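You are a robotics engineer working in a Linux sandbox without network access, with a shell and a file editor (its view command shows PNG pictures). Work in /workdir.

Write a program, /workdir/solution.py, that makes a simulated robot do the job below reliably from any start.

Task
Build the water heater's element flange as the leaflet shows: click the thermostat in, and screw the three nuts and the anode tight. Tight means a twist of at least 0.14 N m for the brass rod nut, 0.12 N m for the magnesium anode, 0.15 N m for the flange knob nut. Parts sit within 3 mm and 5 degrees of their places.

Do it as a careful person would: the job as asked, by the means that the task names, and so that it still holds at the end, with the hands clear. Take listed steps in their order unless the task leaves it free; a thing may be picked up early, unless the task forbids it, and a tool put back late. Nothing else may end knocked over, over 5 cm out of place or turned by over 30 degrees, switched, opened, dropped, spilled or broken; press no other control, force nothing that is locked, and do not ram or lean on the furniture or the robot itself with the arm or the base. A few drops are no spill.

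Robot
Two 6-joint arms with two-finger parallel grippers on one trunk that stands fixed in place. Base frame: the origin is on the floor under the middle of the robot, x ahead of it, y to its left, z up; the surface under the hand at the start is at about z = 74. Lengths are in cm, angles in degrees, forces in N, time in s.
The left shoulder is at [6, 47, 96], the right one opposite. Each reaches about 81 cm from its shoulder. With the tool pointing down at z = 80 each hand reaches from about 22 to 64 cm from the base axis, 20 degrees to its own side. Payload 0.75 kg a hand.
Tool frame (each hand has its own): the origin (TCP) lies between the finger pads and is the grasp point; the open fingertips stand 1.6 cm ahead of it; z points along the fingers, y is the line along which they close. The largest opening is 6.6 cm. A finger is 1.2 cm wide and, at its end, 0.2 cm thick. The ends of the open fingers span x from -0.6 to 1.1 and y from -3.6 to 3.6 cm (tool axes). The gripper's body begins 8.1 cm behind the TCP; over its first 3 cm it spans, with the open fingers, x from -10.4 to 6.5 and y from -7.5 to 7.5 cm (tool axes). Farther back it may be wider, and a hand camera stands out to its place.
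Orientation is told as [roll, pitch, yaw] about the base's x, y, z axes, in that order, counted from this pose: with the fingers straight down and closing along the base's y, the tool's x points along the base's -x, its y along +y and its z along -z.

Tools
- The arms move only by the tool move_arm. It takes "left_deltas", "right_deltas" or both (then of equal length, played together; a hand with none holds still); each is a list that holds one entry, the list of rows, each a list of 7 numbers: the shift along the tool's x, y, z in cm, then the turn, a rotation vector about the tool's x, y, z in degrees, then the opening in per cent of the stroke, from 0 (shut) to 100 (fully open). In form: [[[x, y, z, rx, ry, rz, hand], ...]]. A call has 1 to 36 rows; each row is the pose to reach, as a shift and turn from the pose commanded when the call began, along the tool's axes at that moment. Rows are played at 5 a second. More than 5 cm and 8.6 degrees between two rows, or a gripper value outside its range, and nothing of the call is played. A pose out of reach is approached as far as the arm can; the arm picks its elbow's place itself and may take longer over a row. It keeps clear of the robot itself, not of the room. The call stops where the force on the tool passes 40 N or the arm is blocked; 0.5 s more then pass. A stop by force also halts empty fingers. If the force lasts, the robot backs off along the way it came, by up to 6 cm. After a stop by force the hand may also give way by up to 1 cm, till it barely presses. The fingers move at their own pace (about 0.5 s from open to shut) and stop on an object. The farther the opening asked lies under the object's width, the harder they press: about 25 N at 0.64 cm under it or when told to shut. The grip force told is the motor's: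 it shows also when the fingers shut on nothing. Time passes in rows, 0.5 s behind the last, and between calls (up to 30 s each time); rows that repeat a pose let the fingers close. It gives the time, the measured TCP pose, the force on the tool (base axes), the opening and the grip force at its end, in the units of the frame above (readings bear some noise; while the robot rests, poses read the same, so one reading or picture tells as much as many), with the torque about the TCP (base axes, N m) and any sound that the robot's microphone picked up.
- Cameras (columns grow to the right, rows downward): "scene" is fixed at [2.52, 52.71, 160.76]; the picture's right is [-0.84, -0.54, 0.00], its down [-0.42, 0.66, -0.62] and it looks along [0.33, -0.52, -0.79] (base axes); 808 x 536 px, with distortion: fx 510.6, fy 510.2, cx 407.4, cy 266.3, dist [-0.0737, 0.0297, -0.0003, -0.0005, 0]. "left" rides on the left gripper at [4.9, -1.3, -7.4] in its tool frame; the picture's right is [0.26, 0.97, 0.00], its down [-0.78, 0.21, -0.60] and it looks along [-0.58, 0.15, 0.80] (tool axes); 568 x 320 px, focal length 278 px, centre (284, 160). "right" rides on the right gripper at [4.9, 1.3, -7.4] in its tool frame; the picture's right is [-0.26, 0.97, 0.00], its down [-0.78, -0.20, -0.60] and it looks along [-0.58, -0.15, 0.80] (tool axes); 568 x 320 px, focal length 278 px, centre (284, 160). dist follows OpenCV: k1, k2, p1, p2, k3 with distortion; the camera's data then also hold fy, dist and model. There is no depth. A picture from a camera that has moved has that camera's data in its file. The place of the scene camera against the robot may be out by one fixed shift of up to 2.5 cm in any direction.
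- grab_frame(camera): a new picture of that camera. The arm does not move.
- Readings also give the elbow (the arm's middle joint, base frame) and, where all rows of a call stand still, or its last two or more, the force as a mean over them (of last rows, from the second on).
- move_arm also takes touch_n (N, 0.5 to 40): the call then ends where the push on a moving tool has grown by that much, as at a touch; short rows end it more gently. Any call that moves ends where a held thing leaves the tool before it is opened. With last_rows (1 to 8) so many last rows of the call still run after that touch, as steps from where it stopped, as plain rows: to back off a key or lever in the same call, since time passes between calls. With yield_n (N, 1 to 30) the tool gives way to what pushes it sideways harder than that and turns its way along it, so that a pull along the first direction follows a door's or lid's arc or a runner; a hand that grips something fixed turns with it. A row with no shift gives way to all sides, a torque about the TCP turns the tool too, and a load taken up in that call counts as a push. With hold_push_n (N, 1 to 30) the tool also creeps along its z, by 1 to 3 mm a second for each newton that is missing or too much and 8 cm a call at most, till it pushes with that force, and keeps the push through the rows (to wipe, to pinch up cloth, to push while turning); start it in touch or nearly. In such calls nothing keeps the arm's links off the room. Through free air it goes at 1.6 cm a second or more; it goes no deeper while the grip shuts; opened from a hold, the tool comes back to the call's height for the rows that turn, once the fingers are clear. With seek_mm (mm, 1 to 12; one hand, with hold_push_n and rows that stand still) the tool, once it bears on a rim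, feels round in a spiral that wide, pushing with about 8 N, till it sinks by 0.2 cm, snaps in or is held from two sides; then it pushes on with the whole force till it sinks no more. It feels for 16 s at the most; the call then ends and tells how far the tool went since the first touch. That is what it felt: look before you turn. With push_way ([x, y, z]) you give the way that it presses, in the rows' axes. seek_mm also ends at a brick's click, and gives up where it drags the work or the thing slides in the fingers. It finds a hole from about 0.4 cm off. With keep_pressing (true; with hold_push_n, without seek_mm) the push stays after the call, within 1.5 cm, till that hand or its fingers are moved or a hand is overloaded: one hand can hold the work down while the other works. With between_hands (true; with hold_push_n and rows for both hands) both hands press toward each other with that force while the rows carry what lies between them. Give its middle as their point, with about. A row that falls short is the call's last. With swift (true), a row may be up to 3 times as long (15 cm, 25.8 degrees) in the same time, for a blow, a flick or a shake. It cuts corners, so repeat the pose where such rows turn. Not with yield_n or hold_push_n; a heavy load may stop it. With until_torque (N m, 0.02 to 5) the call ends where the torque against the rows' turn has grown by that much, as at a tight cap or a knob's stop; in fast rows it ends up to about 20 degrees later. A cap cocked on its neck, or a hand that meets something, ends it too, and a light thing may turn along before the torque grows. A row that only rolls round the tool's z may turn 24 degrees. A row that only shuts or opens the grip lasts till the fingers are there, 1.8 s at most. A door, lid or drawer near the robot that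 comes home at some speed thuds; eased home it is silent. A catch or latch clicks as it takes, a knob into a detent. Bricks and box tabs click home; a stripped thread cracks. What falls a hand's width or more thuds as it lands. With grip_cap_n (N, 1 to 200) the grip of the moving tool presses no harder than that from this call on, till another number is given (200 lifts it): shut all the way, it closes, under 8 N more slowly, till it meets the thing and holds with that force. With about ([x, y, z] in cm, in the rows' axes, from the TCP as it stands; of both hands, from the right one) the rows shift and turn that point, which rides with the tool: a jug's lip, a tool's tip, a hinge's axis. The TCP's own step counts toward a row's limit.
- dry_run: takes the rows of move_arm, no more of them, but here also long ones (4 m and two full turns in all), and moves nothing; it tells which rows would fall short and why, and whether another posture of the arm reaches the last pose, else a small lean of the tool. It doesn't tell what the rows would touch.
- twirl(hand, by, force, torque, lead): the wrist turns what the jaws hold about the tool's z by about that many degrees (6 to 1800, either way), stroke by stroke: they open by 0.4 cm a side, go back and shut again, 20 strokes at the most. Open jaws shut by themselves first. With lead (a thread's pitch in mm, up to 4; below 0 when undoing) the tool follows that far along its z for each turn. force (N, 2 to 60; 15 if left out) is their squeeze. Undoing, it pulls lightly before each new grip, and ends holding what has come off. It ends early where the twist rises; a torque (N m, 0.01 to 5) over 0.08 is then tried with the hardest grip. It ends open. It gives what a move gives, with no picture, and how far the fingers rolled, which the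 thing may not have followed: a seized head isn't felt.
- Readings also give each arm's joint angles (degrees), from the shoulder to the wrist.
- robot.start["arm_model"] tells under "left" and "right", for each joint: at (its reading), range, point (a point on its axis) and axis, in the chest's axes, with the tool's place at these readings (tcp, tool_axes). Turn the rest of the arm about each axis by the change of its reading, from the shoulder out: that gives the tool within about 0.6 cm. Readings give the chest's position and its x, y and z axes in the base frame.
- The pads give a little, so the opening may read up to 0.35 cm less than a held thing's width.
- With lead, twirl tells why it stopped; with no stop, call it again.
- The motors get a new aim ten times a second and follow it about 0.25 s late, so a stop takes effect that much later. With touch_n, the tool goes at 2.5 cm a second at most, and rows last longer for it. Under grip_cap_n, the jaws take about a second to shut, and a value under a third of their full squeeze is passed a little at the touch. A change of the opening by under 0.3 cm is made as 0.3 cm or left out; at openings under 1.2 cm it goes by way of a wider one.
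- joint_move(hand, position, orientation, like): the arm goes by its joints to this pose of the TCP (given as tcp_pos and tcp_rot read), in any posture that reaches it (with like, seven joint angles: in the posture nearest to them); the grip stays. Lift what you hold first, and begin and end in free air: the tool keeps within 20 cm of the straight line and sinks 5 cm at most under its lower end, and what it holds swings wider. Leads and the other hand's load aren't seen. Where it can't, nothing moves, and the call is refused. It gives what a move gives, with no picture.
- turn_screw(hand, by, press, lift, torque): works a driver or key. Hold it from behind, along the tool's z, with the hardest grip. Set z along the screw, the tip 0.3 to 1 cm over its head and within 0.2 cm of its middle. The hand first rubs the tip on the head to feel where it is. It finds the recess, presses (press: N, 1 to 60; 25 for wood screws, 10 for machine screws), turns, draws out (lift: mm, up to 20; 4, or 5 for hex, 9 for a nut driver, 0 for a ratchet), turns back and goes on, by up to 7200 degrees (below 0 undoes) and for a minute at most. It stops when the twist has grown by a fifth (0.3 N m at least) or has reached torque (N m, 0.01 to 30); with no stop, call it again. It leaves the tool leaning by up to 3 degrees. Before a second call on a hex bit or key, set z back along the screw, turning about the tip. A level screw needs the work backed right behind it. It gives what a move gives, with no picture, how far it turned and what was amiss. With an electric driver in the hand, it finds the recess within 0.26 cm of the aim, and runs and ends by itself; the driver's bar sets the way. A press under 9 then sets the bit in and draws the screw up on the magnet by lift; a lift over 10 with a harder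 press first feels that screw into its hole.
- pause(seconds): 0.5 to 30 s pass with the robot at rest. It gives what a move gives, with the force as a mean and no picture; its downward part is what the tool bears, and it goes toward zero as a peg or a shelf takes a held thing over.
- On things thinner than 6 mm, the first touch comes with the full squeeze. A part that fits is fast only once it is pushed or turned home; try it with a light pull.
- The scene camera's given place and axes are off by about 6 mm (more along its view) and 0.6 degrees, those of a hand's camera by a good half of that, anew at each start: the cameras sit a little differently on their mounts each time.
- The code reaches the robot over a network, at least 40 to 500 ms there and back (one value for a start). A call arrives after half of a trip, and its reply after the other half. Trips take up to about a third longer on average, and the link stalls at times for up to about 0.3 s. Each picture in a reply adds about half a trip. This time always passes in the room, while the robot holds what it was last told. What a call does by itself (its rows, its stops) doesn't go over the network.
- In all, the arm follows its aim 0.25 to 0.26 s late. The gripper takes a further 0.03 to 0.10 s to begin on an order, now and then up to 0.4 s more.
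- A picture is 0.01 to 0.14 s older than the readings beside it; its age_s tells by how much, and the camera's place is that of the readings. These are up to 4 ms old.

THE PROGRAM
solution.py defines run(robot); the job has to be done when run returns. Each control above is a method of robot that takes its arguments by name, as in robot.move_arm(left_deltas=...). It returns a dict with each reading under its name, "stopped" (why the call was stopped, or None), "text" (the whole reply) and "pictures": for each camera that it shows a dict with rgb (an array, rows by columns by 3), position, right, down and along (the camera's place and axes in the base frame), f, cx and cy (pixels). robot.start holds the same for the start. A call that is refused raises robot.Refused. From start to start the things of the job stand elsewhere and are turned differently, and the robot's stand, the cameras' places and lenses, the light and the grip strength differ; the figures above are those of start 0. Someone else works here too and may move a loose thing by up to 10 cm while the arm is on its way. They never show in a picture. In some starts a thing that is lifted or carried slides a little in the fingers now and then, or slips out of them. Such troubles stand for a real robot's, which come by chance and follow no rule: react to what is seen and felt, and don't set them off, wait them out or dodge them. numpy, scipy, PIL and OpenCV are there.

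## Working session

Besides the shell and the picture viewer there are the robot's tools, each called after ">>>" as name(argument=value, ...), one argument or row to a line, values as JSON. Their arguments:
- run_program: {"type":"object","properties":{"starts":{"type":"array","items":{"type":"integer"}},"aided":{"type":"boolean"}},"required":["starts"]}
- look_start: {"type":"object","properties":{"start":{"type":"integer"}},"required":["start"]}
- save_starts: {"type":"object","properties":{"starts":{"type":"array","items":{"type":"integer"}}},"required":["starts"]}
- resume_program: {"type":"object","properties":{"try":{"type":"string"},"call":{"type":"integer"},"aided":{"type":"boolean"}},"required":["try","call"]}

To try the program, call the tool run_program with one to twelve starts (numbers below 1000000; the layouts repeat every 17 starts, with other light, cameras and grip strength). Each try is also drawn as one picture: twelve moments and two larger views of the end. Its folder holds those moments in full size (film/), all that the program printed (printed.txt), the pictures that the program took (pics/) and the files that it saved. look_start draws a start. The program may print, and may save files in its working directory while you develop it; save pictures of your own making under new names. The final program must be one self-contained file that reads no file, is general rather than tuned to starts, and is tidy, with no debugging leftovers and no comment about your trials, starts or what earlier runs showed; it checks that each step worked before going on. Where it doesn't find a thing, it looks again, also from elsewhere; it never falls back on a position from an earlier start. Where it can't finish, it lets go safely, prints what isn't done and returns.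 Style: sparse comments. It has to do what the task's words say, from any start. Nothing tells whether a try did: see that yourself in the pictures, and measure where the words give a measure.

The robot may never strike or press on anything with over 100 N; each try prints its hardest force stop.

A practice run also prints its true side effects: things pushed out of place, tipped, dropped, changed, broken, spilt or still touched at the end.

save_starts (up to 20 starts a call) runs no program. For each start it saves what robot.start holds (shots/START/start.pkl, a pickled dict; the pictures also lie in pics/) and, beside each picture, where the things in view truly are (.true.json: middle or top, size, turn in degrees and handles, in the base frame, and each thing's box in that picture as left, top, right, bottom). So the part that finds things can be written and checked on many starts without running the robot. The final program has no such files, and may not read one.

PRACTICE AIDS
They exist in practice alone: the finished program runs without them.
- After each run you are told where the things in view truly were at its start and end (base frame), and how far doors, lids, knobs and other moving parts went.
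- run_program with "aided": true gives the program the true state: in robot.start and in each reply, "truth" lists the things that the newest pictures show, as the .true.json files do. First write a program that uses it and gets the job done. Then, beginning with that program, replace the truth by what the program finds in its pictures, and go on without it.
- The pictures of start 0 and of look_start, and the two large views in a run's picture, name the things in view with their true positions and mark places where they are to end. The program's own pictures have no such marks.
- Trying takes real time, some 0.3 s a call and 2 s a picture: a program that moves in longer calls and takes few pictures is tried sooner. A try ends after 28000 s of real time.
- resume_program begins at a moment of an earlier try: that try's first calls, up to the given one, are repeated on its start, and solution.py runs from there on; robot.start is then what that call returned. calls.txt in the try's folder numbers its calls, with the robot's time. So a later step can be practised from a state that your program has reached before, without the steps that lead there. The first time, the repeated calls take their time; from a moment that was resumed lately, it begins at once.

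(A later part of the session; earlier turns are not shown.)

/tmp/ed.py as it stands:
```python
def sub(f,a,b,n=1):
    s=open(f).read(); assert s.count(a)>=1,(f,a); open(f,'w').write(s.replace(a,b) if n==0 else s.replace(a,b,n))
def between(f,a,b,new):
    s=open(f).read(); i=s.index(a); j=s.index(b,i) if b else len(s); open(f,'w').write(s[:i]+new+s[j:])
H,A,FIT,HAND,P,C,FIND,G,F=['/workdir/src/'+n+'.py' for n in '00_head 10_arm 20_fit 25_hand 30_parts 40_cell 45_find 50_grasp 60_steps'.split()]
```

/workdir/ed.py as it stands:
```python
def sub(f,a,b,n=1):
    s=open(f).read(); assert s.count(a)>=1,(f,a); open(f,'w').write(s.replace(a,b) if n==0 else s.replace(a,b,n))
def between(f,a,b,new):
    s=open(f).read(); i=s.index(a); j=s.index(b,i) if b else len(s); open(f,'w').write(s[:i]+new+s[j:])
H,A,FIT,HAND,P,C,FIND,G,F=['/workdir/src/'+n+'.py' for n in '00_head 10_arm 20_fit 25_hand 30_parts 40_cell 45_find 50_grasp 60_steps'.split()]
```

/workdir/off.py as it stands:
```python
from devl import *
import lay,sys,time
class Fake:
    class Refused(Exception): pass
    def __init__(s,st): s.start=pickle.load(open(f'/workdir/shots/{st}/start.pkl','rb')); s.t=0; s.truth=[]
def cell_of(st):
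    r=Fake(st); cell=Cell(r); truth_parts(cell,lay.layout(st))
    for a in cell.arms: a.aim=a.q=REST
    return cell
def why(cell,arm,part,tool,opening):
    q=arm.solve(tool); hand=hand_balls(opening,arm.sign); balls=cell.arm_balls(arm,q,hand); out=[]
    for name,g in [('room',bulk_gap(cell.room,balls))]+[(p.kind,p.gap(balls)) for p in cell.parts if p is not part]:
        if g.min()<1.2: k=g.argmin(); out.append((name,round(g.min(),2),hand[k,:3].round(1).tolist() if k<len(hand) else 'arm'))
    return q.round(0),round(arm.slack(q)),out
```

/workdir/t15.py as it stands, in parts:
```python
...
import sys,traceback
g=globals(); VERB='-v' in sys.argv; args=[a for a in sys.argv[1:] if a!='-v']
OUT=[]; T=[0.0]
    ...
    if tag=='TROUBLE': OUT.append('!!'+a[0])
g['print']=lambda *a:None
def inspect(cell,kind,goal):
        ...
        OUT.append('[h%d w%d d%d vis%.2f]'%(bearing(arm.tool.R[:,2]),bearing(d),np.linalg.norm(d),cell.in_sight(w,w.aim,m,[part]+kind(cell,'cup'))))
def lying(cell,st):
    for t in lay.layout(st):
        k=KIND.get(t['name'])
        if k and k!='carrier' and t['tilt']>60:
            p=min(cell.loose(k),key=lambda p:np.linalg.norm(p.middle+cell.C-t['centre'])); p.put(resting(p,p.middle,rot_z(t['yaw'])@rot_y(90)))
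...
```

```bash
cd /workdir; sed -i "s/^g\['print'\]=lambda \*a:None/import builtins; _print=builtins.print; g['print']=lambda *a:None/" t15.py; cat dev.py | head -20; (timeout 560 python t15.py 1 3 0 2 4 6 8 10 12 > tmp/a.txt 2>&1 &) ; timeout 560 python t15.py 1 1 5 7 9 11 13 14 15 16; cat tmp/a.txt
```

```text
import pickle,glob,time,sys,json
def load(*names):
    for n in names: exec(compile(open(f'/workdir/src/{n}.py').read(),n,'exec'),G)
def overlay(edges,scale=2,flip=True,crop=None,label=''):
    import cv2,numpy as np
    v=edges.view; im=cv2.resize(v.rgb[:,:,::-1],None,fx=scale,fy=scale,interpolation=cv2.INTER_CUBIC)
    for i,u in enumerate(edges.pixels):
        ok=hasattr(edges,'offset') and abs(edges.offset[i])<1.1 and edges.strength[i]>0.3
        q=(u+0.5)*scale-0.5
        cv2.circle(im,(int(q[0]*16),int(q[1]*16)),int(0.9*16),(0,255,0) if ok else (255,0,255),-1,cv2.LINE_AA,4)
    if crop is not None: im=im[crop[1]*scale:crop[3]*scale,crop[0]*scale:crop[2]*scale]
    if flip: im=im[::-1,::-1]
    im=np.ascontiguousarray(im); cv2.putText(im,label,(4,16),0,0.55,(0,255,255),1)
    return im
def sheet(ims,cols,name='/workdir/tmp/a.png'):
    import cv2,numpy as np
    h=max(i.shape[0] for i in ims); w=max(i.shape[1] for i in ims)
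    ims=[cv2.copyMakeBorder(i,0,h-i.shape[0],0,w-i.shape[1],0) for i in ims]
    while len(ims)%cols: ims.append(ims[0]*0)
    cv2.imwrite(name,np.vstack([np.hstack(ims[i:i+cols]) for i in range(0,len(ims),cols)]))
1 FAIL finding the carrier                              ~~~~^^
  File "60_steps", line 530, in <lambda>
  File "60_steps", line 486, in persist
  File "60_steps", line 530, in <lambda>
  File "45_find", line 220, in survey
  File "45_find", line 209, in check_camera
AttributeError: 'Fake' object has no attribute 'grab_frame'
 3s cpu 0s
5 FAIL finding the carrier                              ~~~~^^
  File "60_steps", line 530, in <lambda>
  File "60_steps", line 486, in persist
  File "60_steps", line 530, in <lambda>
  File "45_find", line 220, in survey
  File "45_find", line 209, in check_camera
AttributeError: 'Fake' object has no attribute 'grab_frame'
 3s cpu 0s
7 FAIL finding the carrier                              ~~~~^^
  File "60_steps", line 530, in <lambda>
  File "60_steps", line 486, in persist
  File "60_steps", line 530, in <lambda>
  File "45_find", line 220, in survey
  File "45_find", line 209, in check_camera
AttributeError: 'Fake' object has no attribute 'grab_frame'
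 3s cpu 0s
9 FAIL finding the carrier                              ~~~~^^
  File "60_steps", line 530, in <lambda>
  File "60_steps", line 486, in persist
  File "60_steps", line 530, in <lambda>
  File "45_find", line 220, in survey
  File "45_find", line 209, in check_camera
AttributeError: 'Fake' object has no attribute 'grab_frame'
 3s cpu 0s
11 FAIL finding the carrier                              ~~~~^^
  File "60_steps", line 530, in <lambda>
  File "60_steps", line 486, in persist
  File "60_steps", line 530, in <lambda>
  File "45_find", line 220, in survey
  File "45_find", line 209, in check_camera
AttributeError: 'Fake' object has no attribute 'grab_frame'
 3s cpu 0s
13 FAIL finding the carrier                              ~~~~^^
  File "60_steps", line 530, in <lambda>
  File "60_steps", line 486, in persist
  File "60_steps", line 530, in <lambda>
  File "45_find", line 220, in survey
  File "45_find", line 209, in check_camera
AttributeError: 'Fake' object has no attribute 'grab_frame'
 3s cpu 0s
14 FAIL finding the carrier                              ~~~~^^
  File "60_steps", line 530, in <lambda>
  File "60_steps", line 486, in persist
  File "60_steps", line 530, in <lambda>
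  File "45_find", line 220, in survey
  File "45_find", line 209, in check_camera
AttributeError: 'Fake' object has no attribute 'grab_frame'
 3s cpu 0s
15 FAIL finding the carrier                              ~~~~^^
  File "60_steps", line 530, in <lambda>
  File "60_steps", line 486, in persist
  File "60_steps", line 530, in <lambda>
  File "45_find", line 220, in survey
  File "45_find", line 209, in check_camera
AttributeError: 'Fake' object has no attribute 'grab_frame'
 3s cpu 0s
16 FAIL finding the carrier                              ~~~~^^
  File "60_steps", line 530, in <lambda>
  File "60_steps", line 486, in persist
  File "60_steps", line 530, in <lambda>
  File "45_find", line 220, in survey
  File "45_find", line 209, in check_camera
AttributeError: 'Fake' object has no attribute 'grab_frame'
 3s cpu 0s
3 FAIL finding the carrier                              ~~~~^^
  File "60_steps", line 530, in <lambda>
  File "60_steps", line 486, in persist
  File "60_steps", line 530, in <lambda>
  File "45_find", line 220, in survey
  File "45_find", line 209, in check_camera
AttributeError: 'Fake' object has no attribute 'grab_frame'
 3s cpu 0s
0 FAIL finding the carrier                              ~~~~^^
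  File "60_steps", line 530, in <lambda>
  File "60_steps", line 486, in persist
  File "60_steps", line 530, in <lambda>
  File "45_find", line 220, in survey
  File "45_find", line 209, in check_camera
AttributeError: 'Fake' object has no attribute 'grab_frame'
 3s cpu 0s
2 FAIL finding the carrier                              ~~~~^^
  File "60_steps", line 530, in <lambda>
  File "60_steps", line 486, in persist
  File "60_steps", line 530, in <lambda>
  File "45_find", line 220, in survey
  File "45_find", line 209, in check_camera
AttributeError: 'Fake' object has no attribute 'grab_frame'
 3s cpu 0s
4 FAIL finding the carrier                              ~~~~^^
  File "60_steps", line 530, in <lambda>
  File "60_steps", line 486, in persist
  File "60_steps", line 530, in <lambda>
  File "45_find", line 220, in survey
  File "45_find", line 209, in check_camera
AttributeError: 'Fake' object has no attribute 'grab_frame'
 3s cpu 0s
6 FAIL finding the carrier                              ~~~~^^
  File "60_steps", line 530, in <lambda>
  File "60_steps", line 486, in persist
  File "60_steps", line 530, in <lambda>
  File "45_find", line 220, in survey
  File "45_find", line 209, in check_camera
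AttributeError: 'Fake' object has no attribute 'grab_frame'
 3s cpu 0s
8 FAIL finding the carrier                              ~~~~^^
  File "60_steps", line 530, in <lambda>
  File "60_steps", line 486, in persist
  File "60_steps", line 530, in <lambda>
  File "45_find", line 220, in survey
  File "45_find", line 209, in check_camera
AttributeError: 'Fake' object has no attribute 'grab_frame'
 3s cpu 0s
10 FAIL finding the carrier                              ~~~~^^
  File "60_steps", line 530, in <lambda>
  File "60_steps", line 486, in persist
  File "60_steps", line 530, in <lambda>
  File "45_find", line 220, in survey
  File "45_find", line 209, in check_camera
AttributeError: 'Fake' object has no attribute 'grab_frame'
 3s cpu 0s
12 FAIL finding the carrier                              ~~~~^^
  File "60_steps", line 530, in <lambda>
  File "60_steps", line 486, in persist
  File "60_steps", line 530, in <lambda>
  File "45_find", line 220, in survey
  File "45_find", line 209, in check_camera
AttributeError: 'Fake' object has no attribute 'grab_frame'
 3s cpu 0s
```

```bash
cd /workdir; python - <<'E'
from ed import *
sub('t15.py',"g=globals();","import devl; g=devl.__dict__;")
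sub('t15.py',"def lying(","g.update(note=note,inspect=inspect,watch=watch)\ndef lying(")
E
timeout 200 python t15.py 1 3 2>&1 | tail -12
```

```text
3 tL0.88 tL0.71 bL0.89 bL0.89 bL0.90 bL0.82 bL0.88 nL0.90 /l0,70 fR0.43 gR0.49 kL0.82 /l-30,70 aR0.96 aL0.96 kR0.87 aR0.96 [h0 w-57 d37 vis1.00] kR0.89 /r100,70 aR0.78 [h70 w-12 d26 vis0.83] /r80,80 [h40 w-30 d23 vis0.42] 811s cpu 32s
```

```bash
cd /workdir; (timeout 560 python t15.py 1 0 2 4 6 8 10 12 16 > tmp/a.txt 2>&1 &) ; timeout 560 python t15.py 1 1 5 7 9 11 13 14 15 | tail -20; sleep 15; tail -20 tmp/a.txt
```

```text
1 tL0.47 bL0.90 bR0.89 bL0.89 bL0.90 bL0.89 nL0.41 /l-10,70 fR0.60 gR0.85 kL0.88 /l-60,70 kR0.85 /r110,70 aR0.87 [h80 w8 d22 vis1.00] /r100,100 [h3 w7 d23 vis0.94] 679s cpu 23s
5 tL0.46 bL0.59 bR0.90 bL0.89 bL0.89 bL0.89 nL0.86 /l-10,70 fR0.56 gR0.84 kL0.89 /l-50,70 kR0.89 /r110,70 aR0.87 [h80 w8 d22 vis1.00] /r100,100 [h50 w7 d23 vis0.94] 659s cpu 21s
7 tL0.50 bL0.89 bR0.90 bL0.89 bL0.89 bL0.88 nL0.91 /l-10,70 fR0.60 gR0.82 kR0.74 kL0.89 /l-50,70 kR0.85 /r110,70 aR0.86 [h80 w8 d22 vis1.00] /r100,100 [h44 w7 d23 vis0.94] 713s cpu 26s
9 tL0.48 bL0.88 bL0.86 bL0.88 bL0.89 bL0.88 nL0.89 /r90,70 fR0.70 fR0.79 gR0.81 kR0.37 kL0.88 /l-70,70 kR0.88 /r130,70 aR0.89 [h89 w7 d23 vis1.00] /l0,100 [h-50 w32 d23 vis0.97] 731s cpu 37s
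11 tL0.88 tL0.71 bL0.68 bL0.90 bL0.89 bL0.89 bL0.88 !!no grip for the nut !!no grip for the nut !!no grip for the nut !!no grip for the nut !!no grip for the nut !!no grip for the nut FAIL rod nut too many mishaps 273s cpu 22s
13 tL0.41 bL0.88 bL0.89 bR0.89 bL0.88 bL0.84 nL0.88 /r90,70 fR0.57 fR0.72 gR0.85 kL0.89 /l-70,70 kR0.89 /r130,70 aR0.89 [h89 w7 d23 vis1.00] /l0,100 [h-49 w32 d23 vis0.97] 713s cpu 36s
14 tL0.88 tL0.88 bL0.90 bL0.89 bL0.89 bL0.82 bL0.89 nR0.90 /l-20,70 fR0.73 fR0.70 gR0.84 kL0.89 /l-50,70 kR0.28 kR0.83 /r110,70 aR0.88 [h80 w8 d22 vis1.00] /r100,100 [h-4 w7 d23 vis0.94] 770s cpu 38s
15 tL0.49 bR0.39 !!no free way for the right arm bL0.89 bL0.91 bL0.89 bL0.89 nL0.90 /l-10,70 fR0.66 gR0.85 kL0.89 /l-60,70 kR0.88 /r110,70 aR0.86 [h80 w8 d22 vis1.00] /r100,100 [h-24 w7 d23 vis0.94] 702s cpu 25s
0 tL0.89 tR0.91 bL0.90 bR0.89 bL0.90 bL0.77 bL0.89 nL0.89 /r90,70 fR0.51 gR0.80 kL0.82 /l-70,70 kR0.88 /r130,70 aR0.89 [h89 w7 d23 vis1.00] /l0,100 [h-50 w32 d23 vis0.97] 715s cpu 26s
2 tL0.41 bL0.88 bL0.89 bL0.88 bL0.77 bL0.85 nL0.89 /r90,70 fR0.71 fR0.79 gR0.83 kL0.89 /l-70,70 kR0.77 /r130,70 aR0.89 [h89 w7 d23 vis1.00] /l0,100 [h-49 w32 d23 vis0.97] 690s cpu 33s
4 tL0.88 tR0.81 bL0.82 bL0.89 bL0.89 bL0.88 bL0.89 nL0.84 /r80,70 fR0.73 fR0.65 gR0.73 kL0.90 /l-30,70 kR0.89 /r100,70 aR0.82 [h70 w-12 d26 vis0.83] /r90,100 [h40 w-30 d23 vis0.42] 687s cpu 27s
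6 tL0.48 bL0.89 bL0.88 bL0.89 bL0.88 bL0.76 nL0.88 /r90,70 fR0.54 gR0.85 kL0.89 /l-70,70 !!no grip for the knob !!no grip for the knob !!no grip for the knob !!no grip for the knob !!no grip for the knob !!no grip for the knob FAIL knob nut 2 too many mishaps 500s cpu 38s
8 tL0.54 bL0.89 bL0.91 bL0.89 bL0.88 bL0.85 nR0.91 /l-10,70 fR0.67 gR0.84 kL0.89 /l-40,70 !!no grip for the knob !!no grip for the knob !!no grip for the knob !!no grip for the knob !!no grip for the knob !!no grip for the knob FAIL knob nut 2 too many mishaps 506s cpu 29s
10 tL0.45 bL0.90 bR0.44 bL0.89 bL0.78 bL0.85 nL0.89 /r90,70 fR0.69 fR0.75 gR0.85 kL0.89 /l-60,70 kR0.87 /r110,70 aR0.87 [h80 w8 d22 vis1.00] /r100,100 [h49 w7 d23 vis0.94] 687s cpu 31s
12 tL0.88 tL0.88 bL0.90 bL0.89 bL0.89 bL0.90 bL0.89 nL0.88 /l-20,70 fR0.66 gR0.84 kR0.89 kL0.89 /l-50,70 kR0.88 /r110,70 aR0.88 [h80 w8 d22 vis1.00] /r100,100 [h-4 w7 d23 vis0.94] 744s cpu 27s
16 tL0.54 bL0.72 bR0.90 bL0.88 bL0.90 bL0.89 nL0.89 /l-10,70 fR0.73 fR0.70 gR0.85 kL0.71 /l-40,70 kR0.88 /r130,70 aR0.83 [h79 w8 d22 vis1.00] /r100,100 [h50 w7 d23 vis0.94] 671s cpu 26s
```

```bash
cd /workdir && ls && wc -l src/* && cat build.sh && cat t15.py
```

```text
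__pycache__
an1.py
an10.py
an11.py
an12.py
an13.py
an2.py
an20.py
an21.py
an22.py
an23.py
an24.py
an25.py
an26.py
an27.py
an3.py
an30.py
an31.py
an32.py
an33.py
an34.py
an35.py
an36.py
an37.py
an38.py
an4.py
an5.py
an6.py
an7.py
an8.py
an9.py
build.sh
col0.py
dev.py
devl.py
ed.py
exp1.py
geo.py
kin.py
lay.py
lg.py
lib0.py
mont.py
off.py
pics
runs
shots
solution.py
src
start0
sv.py
t1.py
t10.py
t11.py
t12.py
t13.py
t14.py
t15.py
t2.py
t3.py
t4.py
t5.py
t6.py
t7.py
t8.py
t9.py
tmp
x_all.py
x_blk.py
x_body.py
x_full.py
x_geo.py
x_ins.py
x_nut.py
x_part.py
x_set.py
x_survey.py
x_tools.py
x_turn.py
   93 src/00_head.py
  225 src/10_arm.py
  280 src/20_fit.py
   72 src/25_hand.py
  104 src/30_parts.py
  227 src/40_cell.py
  276 src/45_find.py
  144 src/50_grasp.py
  558 src/60_steps.py
 1979 total
#!/bin/bash
# [CK=runs/.../ck_x.pkl] build.sh [extra files]: concatenates src/*.py (and the extras) to solution.py
cd /workdir; cat src/*.py "$@" > solution.py
if [ $# -gt 0 ]; then if [ -n "$CK" ]; then echo "STATE='$(base64 -w0 $CK)'" >> solution.py; else echo "STATE=None" >> solution.py; fi; fi
python -m py_compile solution.py && wc -l solution.py
# dry run of the whole job without vision: python t15.py seed [layouts]
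from off import *
import sys,traceback
import devl; g=devl.__dict__; VERB='-v' in sys.argv; args=[a for a in sys.argv[1:] if a!='-v']
OUT=[]; T=[0.0]
def send(s,commands,options):
    s.q=s.aim; s.command=commands[-1]; s.heard+='snap'; T[0]+=0.2*len(commands)+0.8
    s.opening=s.grip if s.grip>0 else None
    s.reply={**s.reply,'stopped':None}
    if 'until_torque' in options: s.reply['stopped']='torque grew'; raise Trouble('x')
Arm.send=send; Arm.anchor=lambda s:None; Arm.bear_down=lambda s,f:None; Arm.learn_drag=lambda s,m:None
oldread=Arm.read
Grip.holds=lambda s,a:True
Cell.look=lambda s,a:None
Cell.hand_node=lambda s,a:Node(a.tool,screens=hand_screens(a.opening or 2.5))
g['track']=lambda c,p,v:1.0; g['sight']=lambda c,p,a:None; g['confirm']=lambda c,p,goal:p.part.put(goal); g['survey']=lambda c:None
g['state']=lambda a:''; g['snapshot']=lambda c:None
def note(tag,*a):
    if tag=='plan': OUT.append('%s%s%.2f'%(a[0][0],a[2][0].upper(),a[1]))
    if tag=='strokes': OUT.append('/%s%d,%d'%(a[0][0],a[1],a[2]))
    if tag=='TROUBLE': OUT.append('!!'+a[0])
import builtins; _print=builtins.print; g['print']=lambda *a:None
def inspect(cell,kind,goal):
    part=min(cell.loose(kind),key=lambda p:np.linalg.norm(p.middle-goal.p)+40*cell.mishaps_near(p))
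    arm,place=cell.arms[int(part.middle[1]<0)],part.middle
    cell.travel(arm,cell.find_view(arm,part,part.pose,place,bearing(place-arm.stand.p),-8,16+1.6*max(part.radius,part.height/2)),grip=FULL_OPENING); return part
Strokes.measure=lambda s:s.part.put(at_height(s.part.pose,s.home))
oldwatch=watch
def watch(cell,arm,path,part,pose,below,distance):
    oldwatch(cell,arm,path,part,pose,below,distance); w=cell.other(arm)
    if part.kind=='anode' or VERB:
        eye=(w.tool@w.eye).p; d=pose.p-eye; m=part.balls(pose,1.3)[:,:3]; m=m[m[:,2]<pose.p[2]+10]
        OUT.append('[h%d w%d d%d vis%.2f]'%(bearing(arm.tool.R[:,2]),bearing(d),np.linalg.norm(d),cell.in_sight(w,w.aim,m,[part]+kind(cell,'cup'))))
g.update(note=note,inspect=inspect,watch=watch)
def lying(cell,st):
    for t in lay.layout(st):
        k=KIND.get(t['name'])
        if k and k!='carrier' and t['tilt']>60:
            p=min(cell.loose(k),key=lambda p:np.linalg.norm(p.middle+cell.C-t['centre'])); p.put(resting(p,p.middle,rot_z(t['yaw'])@rot_y(90)))
rng=np.random.default_rng(int(args[0]))
for st in map(int,args[1:]) if args[1:] else range(17):
    cell=cell_of(st); t0=time.time(); OUT.clear(); T[0]=0; lying(cell,st)
    cell.errors[:6]=rng.normal(0,1,6)*cell.arms[0].spread[:6]; cell.errors[18:24]=rng.normal(0,1,6)*cell.arms[0].spread[:6]; cell.calibrate(cell.errors)
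    cell.leaflet_span=[-22,30]; cell.furnish()
    for h,k in (('cup','anode'),('tray','thermostat')): c=kind(cell,h)[0]; c.put(c.pose,kind(cell,k)[0])
    try:
        for name,step in leaflet(cell): step()
    except Exception as e: OUT.append('FAIL %s %s'%(name,traceback.format_exc()[-300:] if not isinstance(e,Trouble) else e))
    _print(st,' '.join(OUT),'%.0fs cpu %.0fs'%(T[0],time.time()-t0),flush=True)
```

```bash
cd /workdir && cat src/00_head* src/10_arm*
```

```text
"""Assembles the water heater's element flange in the order of its leaflet.

Lengths are in cm and angles in degrees. The arms are soft and their readings are
off by millimetres and degrees, so every part is steered by fitting its model to
the edges seen in the hand cameras.
"""
import contextlib
import copy
import functools
import itertools

import cv2
import numpy as np
from scipy.spatial import ConvexHull
from scipy.spatial.distance import cdist
from scipy.spatial.transform import Rotation

UP = np.array([0.0, 0.0, 1.0])
SIDES = ("left", "right")


def vec(*values):
    return np.array(values, float)


def unit(v):
    return v / np.maximum(np.linalg.norm(v, axis=-1, keepdims=True), 1e-9)


def turn(rotvec):
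    return Rotation.from_rotvec(rotvec, degrees=True).as_matrix()


def rotvec(R):
    return Rotation.from_matrix(R).as_rotvec(degrees=True)


def rot_z(angle):
    c, s = np.cos(np.radians(angle)), np.sin(np.radians(angle))
    return np.array([[c, -s, 0], [s, c, 0], [0, 0, 1.0]])


def rot_y(angle):
    c, s = np.cos(np.radians(angle)), np.sin(np.radians(angle))
    return np.array([[c, 0, s], [0, 1.0, 0], [-s, 0, c]])


def wrap(angle, period=360.0):
    return (angle + period / 2) % period - period / 2


def bearing(v):
    return np.degrees(np.arctan2(v[1], v[0]))


class Pose:
    def __init__(self, p=(0, 0, 0), R=None):
        self.p = np.array(p, float)
        self.R = np.eye(3) if R is None else np.array(R, float)

    def __matmul__(self, other):
        return Pose(self.p + self.R @ other.p, self.R @ other.R)

    def __call__(self, points):
        return np.asarray(points, float) @ self.R.T + self.p

    @property
    def inv(self):
        return Pose(-self.R.T @ self.p, self.R.T)

    @property
    def yaw(self):
        return bearing([self.R[0, 0] + self.R[1, 1], self.R[1, 0] - self.R[0, 1]])

    @property
    def lean(self):
        return np.degrees(np.arccos(np.clip(self.R[2, 2], -1, 1)))

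    def shifted(self, d):
        return Pose(self.p + d, self.R)

    def turned(self, w, about=None):
        about, R = self.p if about is None else about, turn(w)
        return Pose(about + R @ (self.p - about), R @ self.R)

    def nudged(self, step):
        return Pose(self.p + step[:3], turn(step[3:]) @ self.R)

    def step_to(self, other):
        return np.r_[other.p - self.p, rotvec(other.R @ self.R.T)]

    def toward(self, other, share):
        return self.nudged(self.step_to(other) * share)


# ---------------------------------------------------------------- the arms

DOWN = np.diag([-1.0, 1.0, -1.0])
UPPER_ARM, FOREARM, WRIST_TO_TCP = vec(5.955, 0, 30.0), 30.0, 19.97
JOINT_LOW, JOINT_HIGH = vec(-168, -98, 28, -163, 9, -168), vec(168, 69.5, 163, 163, 121, 168)
STIFFNESS, FRICTION = vec(2, 4, 4, 1, 1.8, 0.4), vec(0.15, 0.2, 0.18, 0.27, 0.2, 0.2)  # N m per degree, degrees
FULL_OPENING = 6.6


def tool_turn(heading, tilt):
    """Fingers tipped by tilt from straight down toward the heading, closing level."""
    return rot_z(heading) @ rot_y(-tilt) @ DOWN


class Trouble(Exception):
    """A step went wrong in a way that another attempt may mend."""


class Arm:
    """One arm in the frame of the work, with its errors, sag and friction learnt as it goes."""

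    def __init__(self, robot, side):
        self.robot, self.side, self.sign = robot, side, -1 if side == "left" else 1
        self.shoulder = vec(*robot.start["chest position"]) + [6, -47 * self.sign, 0]
        self.base = Pose()
        # Joint offsets, then shift and turn of the stand, then of the camera on its mount.
        self.errors = np.zeros(18)
        self.spread = np.r_[1.5, 1, 1, 3.5, 1.5, 2.5, 0.3, 0.3, 0.15, 0.2, 0.2, 0.3, 0.08, 0.08, 0.1, [0.15] * 3]
        # For each joint: sag beyond the model's, and the factor on the model's friction.
        self.drag_terms, self.drag_doubt = np.tile([0.0, 1.0], (6, 1)), np.tile(np.diag([0.06, 0.08]), (6, 1, 1))
        self.held, self.plan, self.load, self.grip = None, None, 0.0, FULL_OPENING
        self.adrift, self.sightings, self.heard = True, 0.3, ""
        self.read(robot.start)
        self.mount = self.told_mount = self.reading.inv @ camera_pose(robot.start["pictures"][side])
        self.aim, self.way, self.command = self.q, np.zeros(6), self.reading

    def read(self, reply):
        angles = Rotation.from_euler("xyz", reply[self.side + "_tcp_rot"], degrees=True)
        self.reading = Pose(reply[self.side + "_tcp_pos"], angles.as_matrix() @ DOWN)
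        self.q = self.angles(self.reading.shifted(-self.shoulder))
        self.opening, self.reply = reply[self.side + "_opening"], reply
        self.heard, self.fresh = self.heard + str(reply.get("heard") or ""), True

    def read_camera(self, picture):
        """Takes the joint angles from the camera's told place, which is steadier than the readings."""
        told = camera_pose(picture)
        if self.fresh:
            self.sightings, self.fresh = self.sightings + 1, False
            self.told_mount = self.told_mount.toward(self.reading.inv @ told, 1 / self.sightings)
        self.q = self.angles((told @ self.told_mount.inv).shifted(-self.shoulder))

    def links(self, q):
        """Joint axes, elbow, wrist and tool pose, counted from the shoulder."""
        waist = rot_z(self.sign * q[0])
        elbow, forearm = waist @ rot_y(q[1]) @ UPPER_ARM, waist @ rot_y(q[1] + q[2])
        wrist, hand = elbow + FOREARM * forearm[:, 2], forearm @ rot_z(self.sign * q[3]) @ rot_y(q[4])
        axes = [self.sign * UP, waist[:, 1], waist[:, 1], self.sign * forearm[:, 2], hand[:, 1], self.sign * hand[:, 2]]
        return axes, elbow, wrist, Pose(wrist + WRIST_TO_TCP * hand[:, 2], hand @ rot_z(self.sign * q[5]))

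    def angles(self, pose):
        wrist, upper = pose.p - WRIST_TO_TCP * pose.R[:, 2], np.linalg.norm(UPPER_ARM)
        bend = np.arccos(np.clip((wrist @ wrist - upper ** 2 - FOREARM ** 2) / (2 * upper * FOREARM), -1, 1))
        fall = np.arctan2(np.hypot(*wrist[:2]), wrist[2]) - np.arctan2(FOREARM * np.sin(bend), upper + FOREARM * np.cos(bend))
        crank, waist = np.arctan2(UPPER_ARM[0], UPPER_ARM[2]), bearing(wrist)
        M = (rot_z(waist) @ rot_y(np.degrees(fall + bend))).T @ pose.R
        return vec(self.sign * waist, np.degrees(fall - crank), np.degrees(bend + crank), self.sign * bearing(M[:, 2]),
                   np.degrees(np.arccos(np.clip(M[2, 2], -1, 1))), self.sign * bearing([-M[2, 0], M[2, 1]]))

    def calibrate(self, errors):
        self.errors = errors
        self.stand = self.base.inv @ Pose(self.shoulder + errors[6:9], turn(errors[9:12]))
        self.eye = self.mount @ Pose(errors[12:15], turn(errors[15:]))

    def tool_at(self, q):
        return self.stand @ self.links(q + self.errors[:6])[3]

    @property
    def tool(self):
        return self.tool_at(self.q)

    pose, chain = tool, []  # so that a held part can ride on the arm like on a node

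    def solve(self, pose):
        return self.angles(self.stand.inv @ pose) - self.errors[:6]

    def slack(self, q):
        """Degrees by which the joints keep off their limits and off full stretch."""
        return np.minimum(np.asarray(q) - JOINT_LOW, JOINT_HIGH - np.asarray(q)).min()

    def line(self, start, end, about=None):
        """Joint path along a straight line, or on an arc that keeps the point about on one."""
        step = start.step_to(end)
        n = int(max(1, np.linalg.norm(step[:3]) / 1.5, np.linalg.norm(step[3:]) / 4))
        pivot = Pose() if about is None else Pose(start.inv(about))
        return [self.solve((start @ pivot).toward(end @ pivot, k / n) @ pivot.inv) for k in range(1, n + 1)]

    def levers(self, q):
        """The torque in N m on each joint for a newton along each axis at the tool."""
        axes, elbow, wrist, tool = self.links(q)
        return np.cross(axes, tool.p - [0 * elbow, 0 * elbow, elbow, wrist, wrist, wrist]) / 100

    def strained(self, q, force):
        """Where to aim so that the tool, kept at q, pushes with a force."""
        return q + self.levers(q) @ force / STIFFNESS

    def drag(self, q):
        """Sag and friction of the joints, which grow with the weight of the arm and its load."""
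        lever, out = -self.levers(q)[:, 2], np.linalg.norm(self.links(q)[2][:2]) / 100
        upper = lever[1] - lever[2]
        weight = vec(0, 7.6 * upper + 7.5 * out + 3.7 * lever[1], 7.5 * (out - upper) + 3.7 * lever[2], 0, 0, 0)
        sag = 0.14 * weight + self.load * lever / STIFFNESS + self.drag_terms[:, 0]
        return sag, (FRICTION + 0.3 * np.abs(weight + self.load * lever) / STIFFNESS) * self.drag_terms[:, 1]

    def order(self, q, lead=0.0):
        """The pose to command so that the joints come to q."""
        sag, friction = self.drag(q)
        return self.links(q - sag + lead * friction)[3].shifted(self.shoulder)

    def lose_track(self):
        self.aim, self.way, self.adrift, self.command = self.q, np.zeros(6), True, self.order(self.q)

    def anchor(self):
        """Gives the arm a known command; a stop leaves it with an unknown one."""
        self.lose_track()
        pose = self.command
        angles = Rotation.from_matrix(pose.R @ DOWN).as_euler("xyz", degrees=True)
        try:
            self.read(self.robot.joint_move(hand=self.side, position=pose.p.tolist(), orientation=angles.tolist()))
        except self.robot.Refused:
            pass
        self.adrift = False

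    def play(self, path, pace=2.5, grip=None, rest=1, free=True, lead=1, **options):
        """Runs through joint positions at pace cm a row, leading each joint by its sag and friction."""
        if self.adrift and free:
            self.anchor()
        stations, since = [], self.aim
        for q in path:
            step = self.links(since)[3].step_to(self.links(q)[3])
            length = max(np.linalg.norm(step[:3]), np.linalg.norm(step[3:]) / 2.2, np.abs(q - since).max() / 3)
            n = int(np.ceil(max(length / pace, 1e-3)))
            stations += [since + (q - since) * k / n for k in range(1, n + 1)]
            since = q
        self.grip = self.grip if grip is None else float(np.clip(grip, 0, FULL_OPENING))
        commands, run = [], np.zeros(6)
        for q in stations:
            move = q - self.aim
            run = np.where(move * run < 0, 0, run) + move
            self.aim, self.way = q, np.clip(self.way + move / 0.04, -1, 1)
            commands.append(self.order(q, lead * self.way))
        self.send(commands + commands[-1:] * rest, options)
        if free and not self.load:
            self.learn_drag(np.abs(run) > 1.0)

    def send(self, commands, options):
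        poses = []
        for before, pose in zip([self.command] + commands, commands):
            step = before.step_to(pose)
            n = int(max(np.linalg.norm(step[:3]) / 4.8, np.linalg.norm(step[3:]) / 8.4)) + 1
            poses += [before.toward(pose, k / n) for k in range(1, n + 1)]
        for first in range(0, len(poses), 36):
            steps = [self.command.inv @ pose for pose in poses[first:first + 36]]
            rows = [np.r_[s.p, rotvec(s.R), 100 * self.grip / FULL_OPENING].round(4).tolist() for s in steps]
            try:
                reply = self.robot.move_arm(**{self.side + "_deltas": [rows]}, **options)
            except self.robot.Refused as refusal:
                reply = {**self.reply, "stopped": str(refusal)}
            self.read(reply)
            self.command = poses[first + len(rows) - 1]
            if reply["stopped"]:
                self.lose_track()
                raise Trouble(f"the {self.side} arm stopped: {reply['stopped']}")

    def learn_drag(self, moved):
        """A Kalman step on each moved joint's sag and friction."""
        miss, friction = self.q - self.aim, self.drag(self.aim)[1] / self.drag_terms[:, 1]
        for j in np.flatnonzero(moved & (np.abs(miss) < 2)):
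            P, h = self.drag_doubt[j] + np.diag([0.002, 0.001]), vec(1, -self.way[j] * friction[j])
            gain = P @ h / (h @ P @ h + 0.03 + 0.1 * miss[j] ** 2)
            self.drag_terms[j] = np.clip(self.drag_terms[j] + gain * miss[j], [-1, 0.3], [1, 2])
            self.drag_doubt[j] = P - np.outer(gain, h @ P)

    def glide(self, pose, **options):
        self.play(self.line(self.tool_at(self.aim), pose), **options)

    def slide(self, *offsets, rest=1, **options):
        """Shifts the command through offsets; the robot plays pure shifts more exactly than turns."""
        self.aim = self.solve(self.tool_at(self.aim).shifted(offsets[-1]))
        self.send([self.command.shifted(self.stand.R.T @ d) for d in offsets + offsets[-1:] * rest], options)

    def come_down(self, pose):
        """The last short way down, less what the arm is off by so far."""
        miss = self.tool_at(self.aim).step_to(self.tool)
        self.glide(pose.nudged(-0.7 * miss), pace=0.35)
        high = self.tool.p[2] - pose.p[2]
        if high > 0.2:
            self.slide(-min(high, 0.5) * UP)

    def bear_down(self, force):
        self.play([self.strained(self.q, -force * UP)], rest=2, free=False)

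    def relax(self):
        """Takes back what the command lies beyond the tool, so that the fingers bear on nothing."""
        self.play([self.q], free=False, lead=0)

    def settle(self, pose, tolerance, point, sway=1.0):
        """Comes down on a pose again and again, always by the same way, so that friction repeats itself."""
        goal, q = pose(point), self.solve(pose)
        lifted = q - np.r_[[0.4, 1.0, 1.4] + 2.6 * self.drag(q)[1][:3], 0, 0, 0]
        top = self.stand.R @ (self.links(lifted)[2] - self.links(q)[2]) * [sway, sway, 1]
        if np.abs(self.tool.step_to(pose)[3:]).max() > 0.6 or np.linalg.norm(self.tool(point) - goal) > 0.6:
            self.play([self.solve(pose.shifted(0.5 * top)), self.solve(pose.shifted(0.05 * top))], pace=1.2)
        for share in (0.6, 1, 0.8):
            miss = self.tool(point) - goal
            if share != 0.6 and np.linalg.norm(miss * [1, 1, 0.3]) < tolerance:
                break
            self.slide(*(np.outer([1, 1, 0.6, 0.3, 0.1, 0], top) - share * miss))
            self.aim = q

    def squeeze(self, opening):
        """Opens or shuts the fingers while the arm stays as it is."""
        self.grip = float(np.clip(opening, 0, FULL_OPENING))
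        self.slide(np.zeros(3))
```

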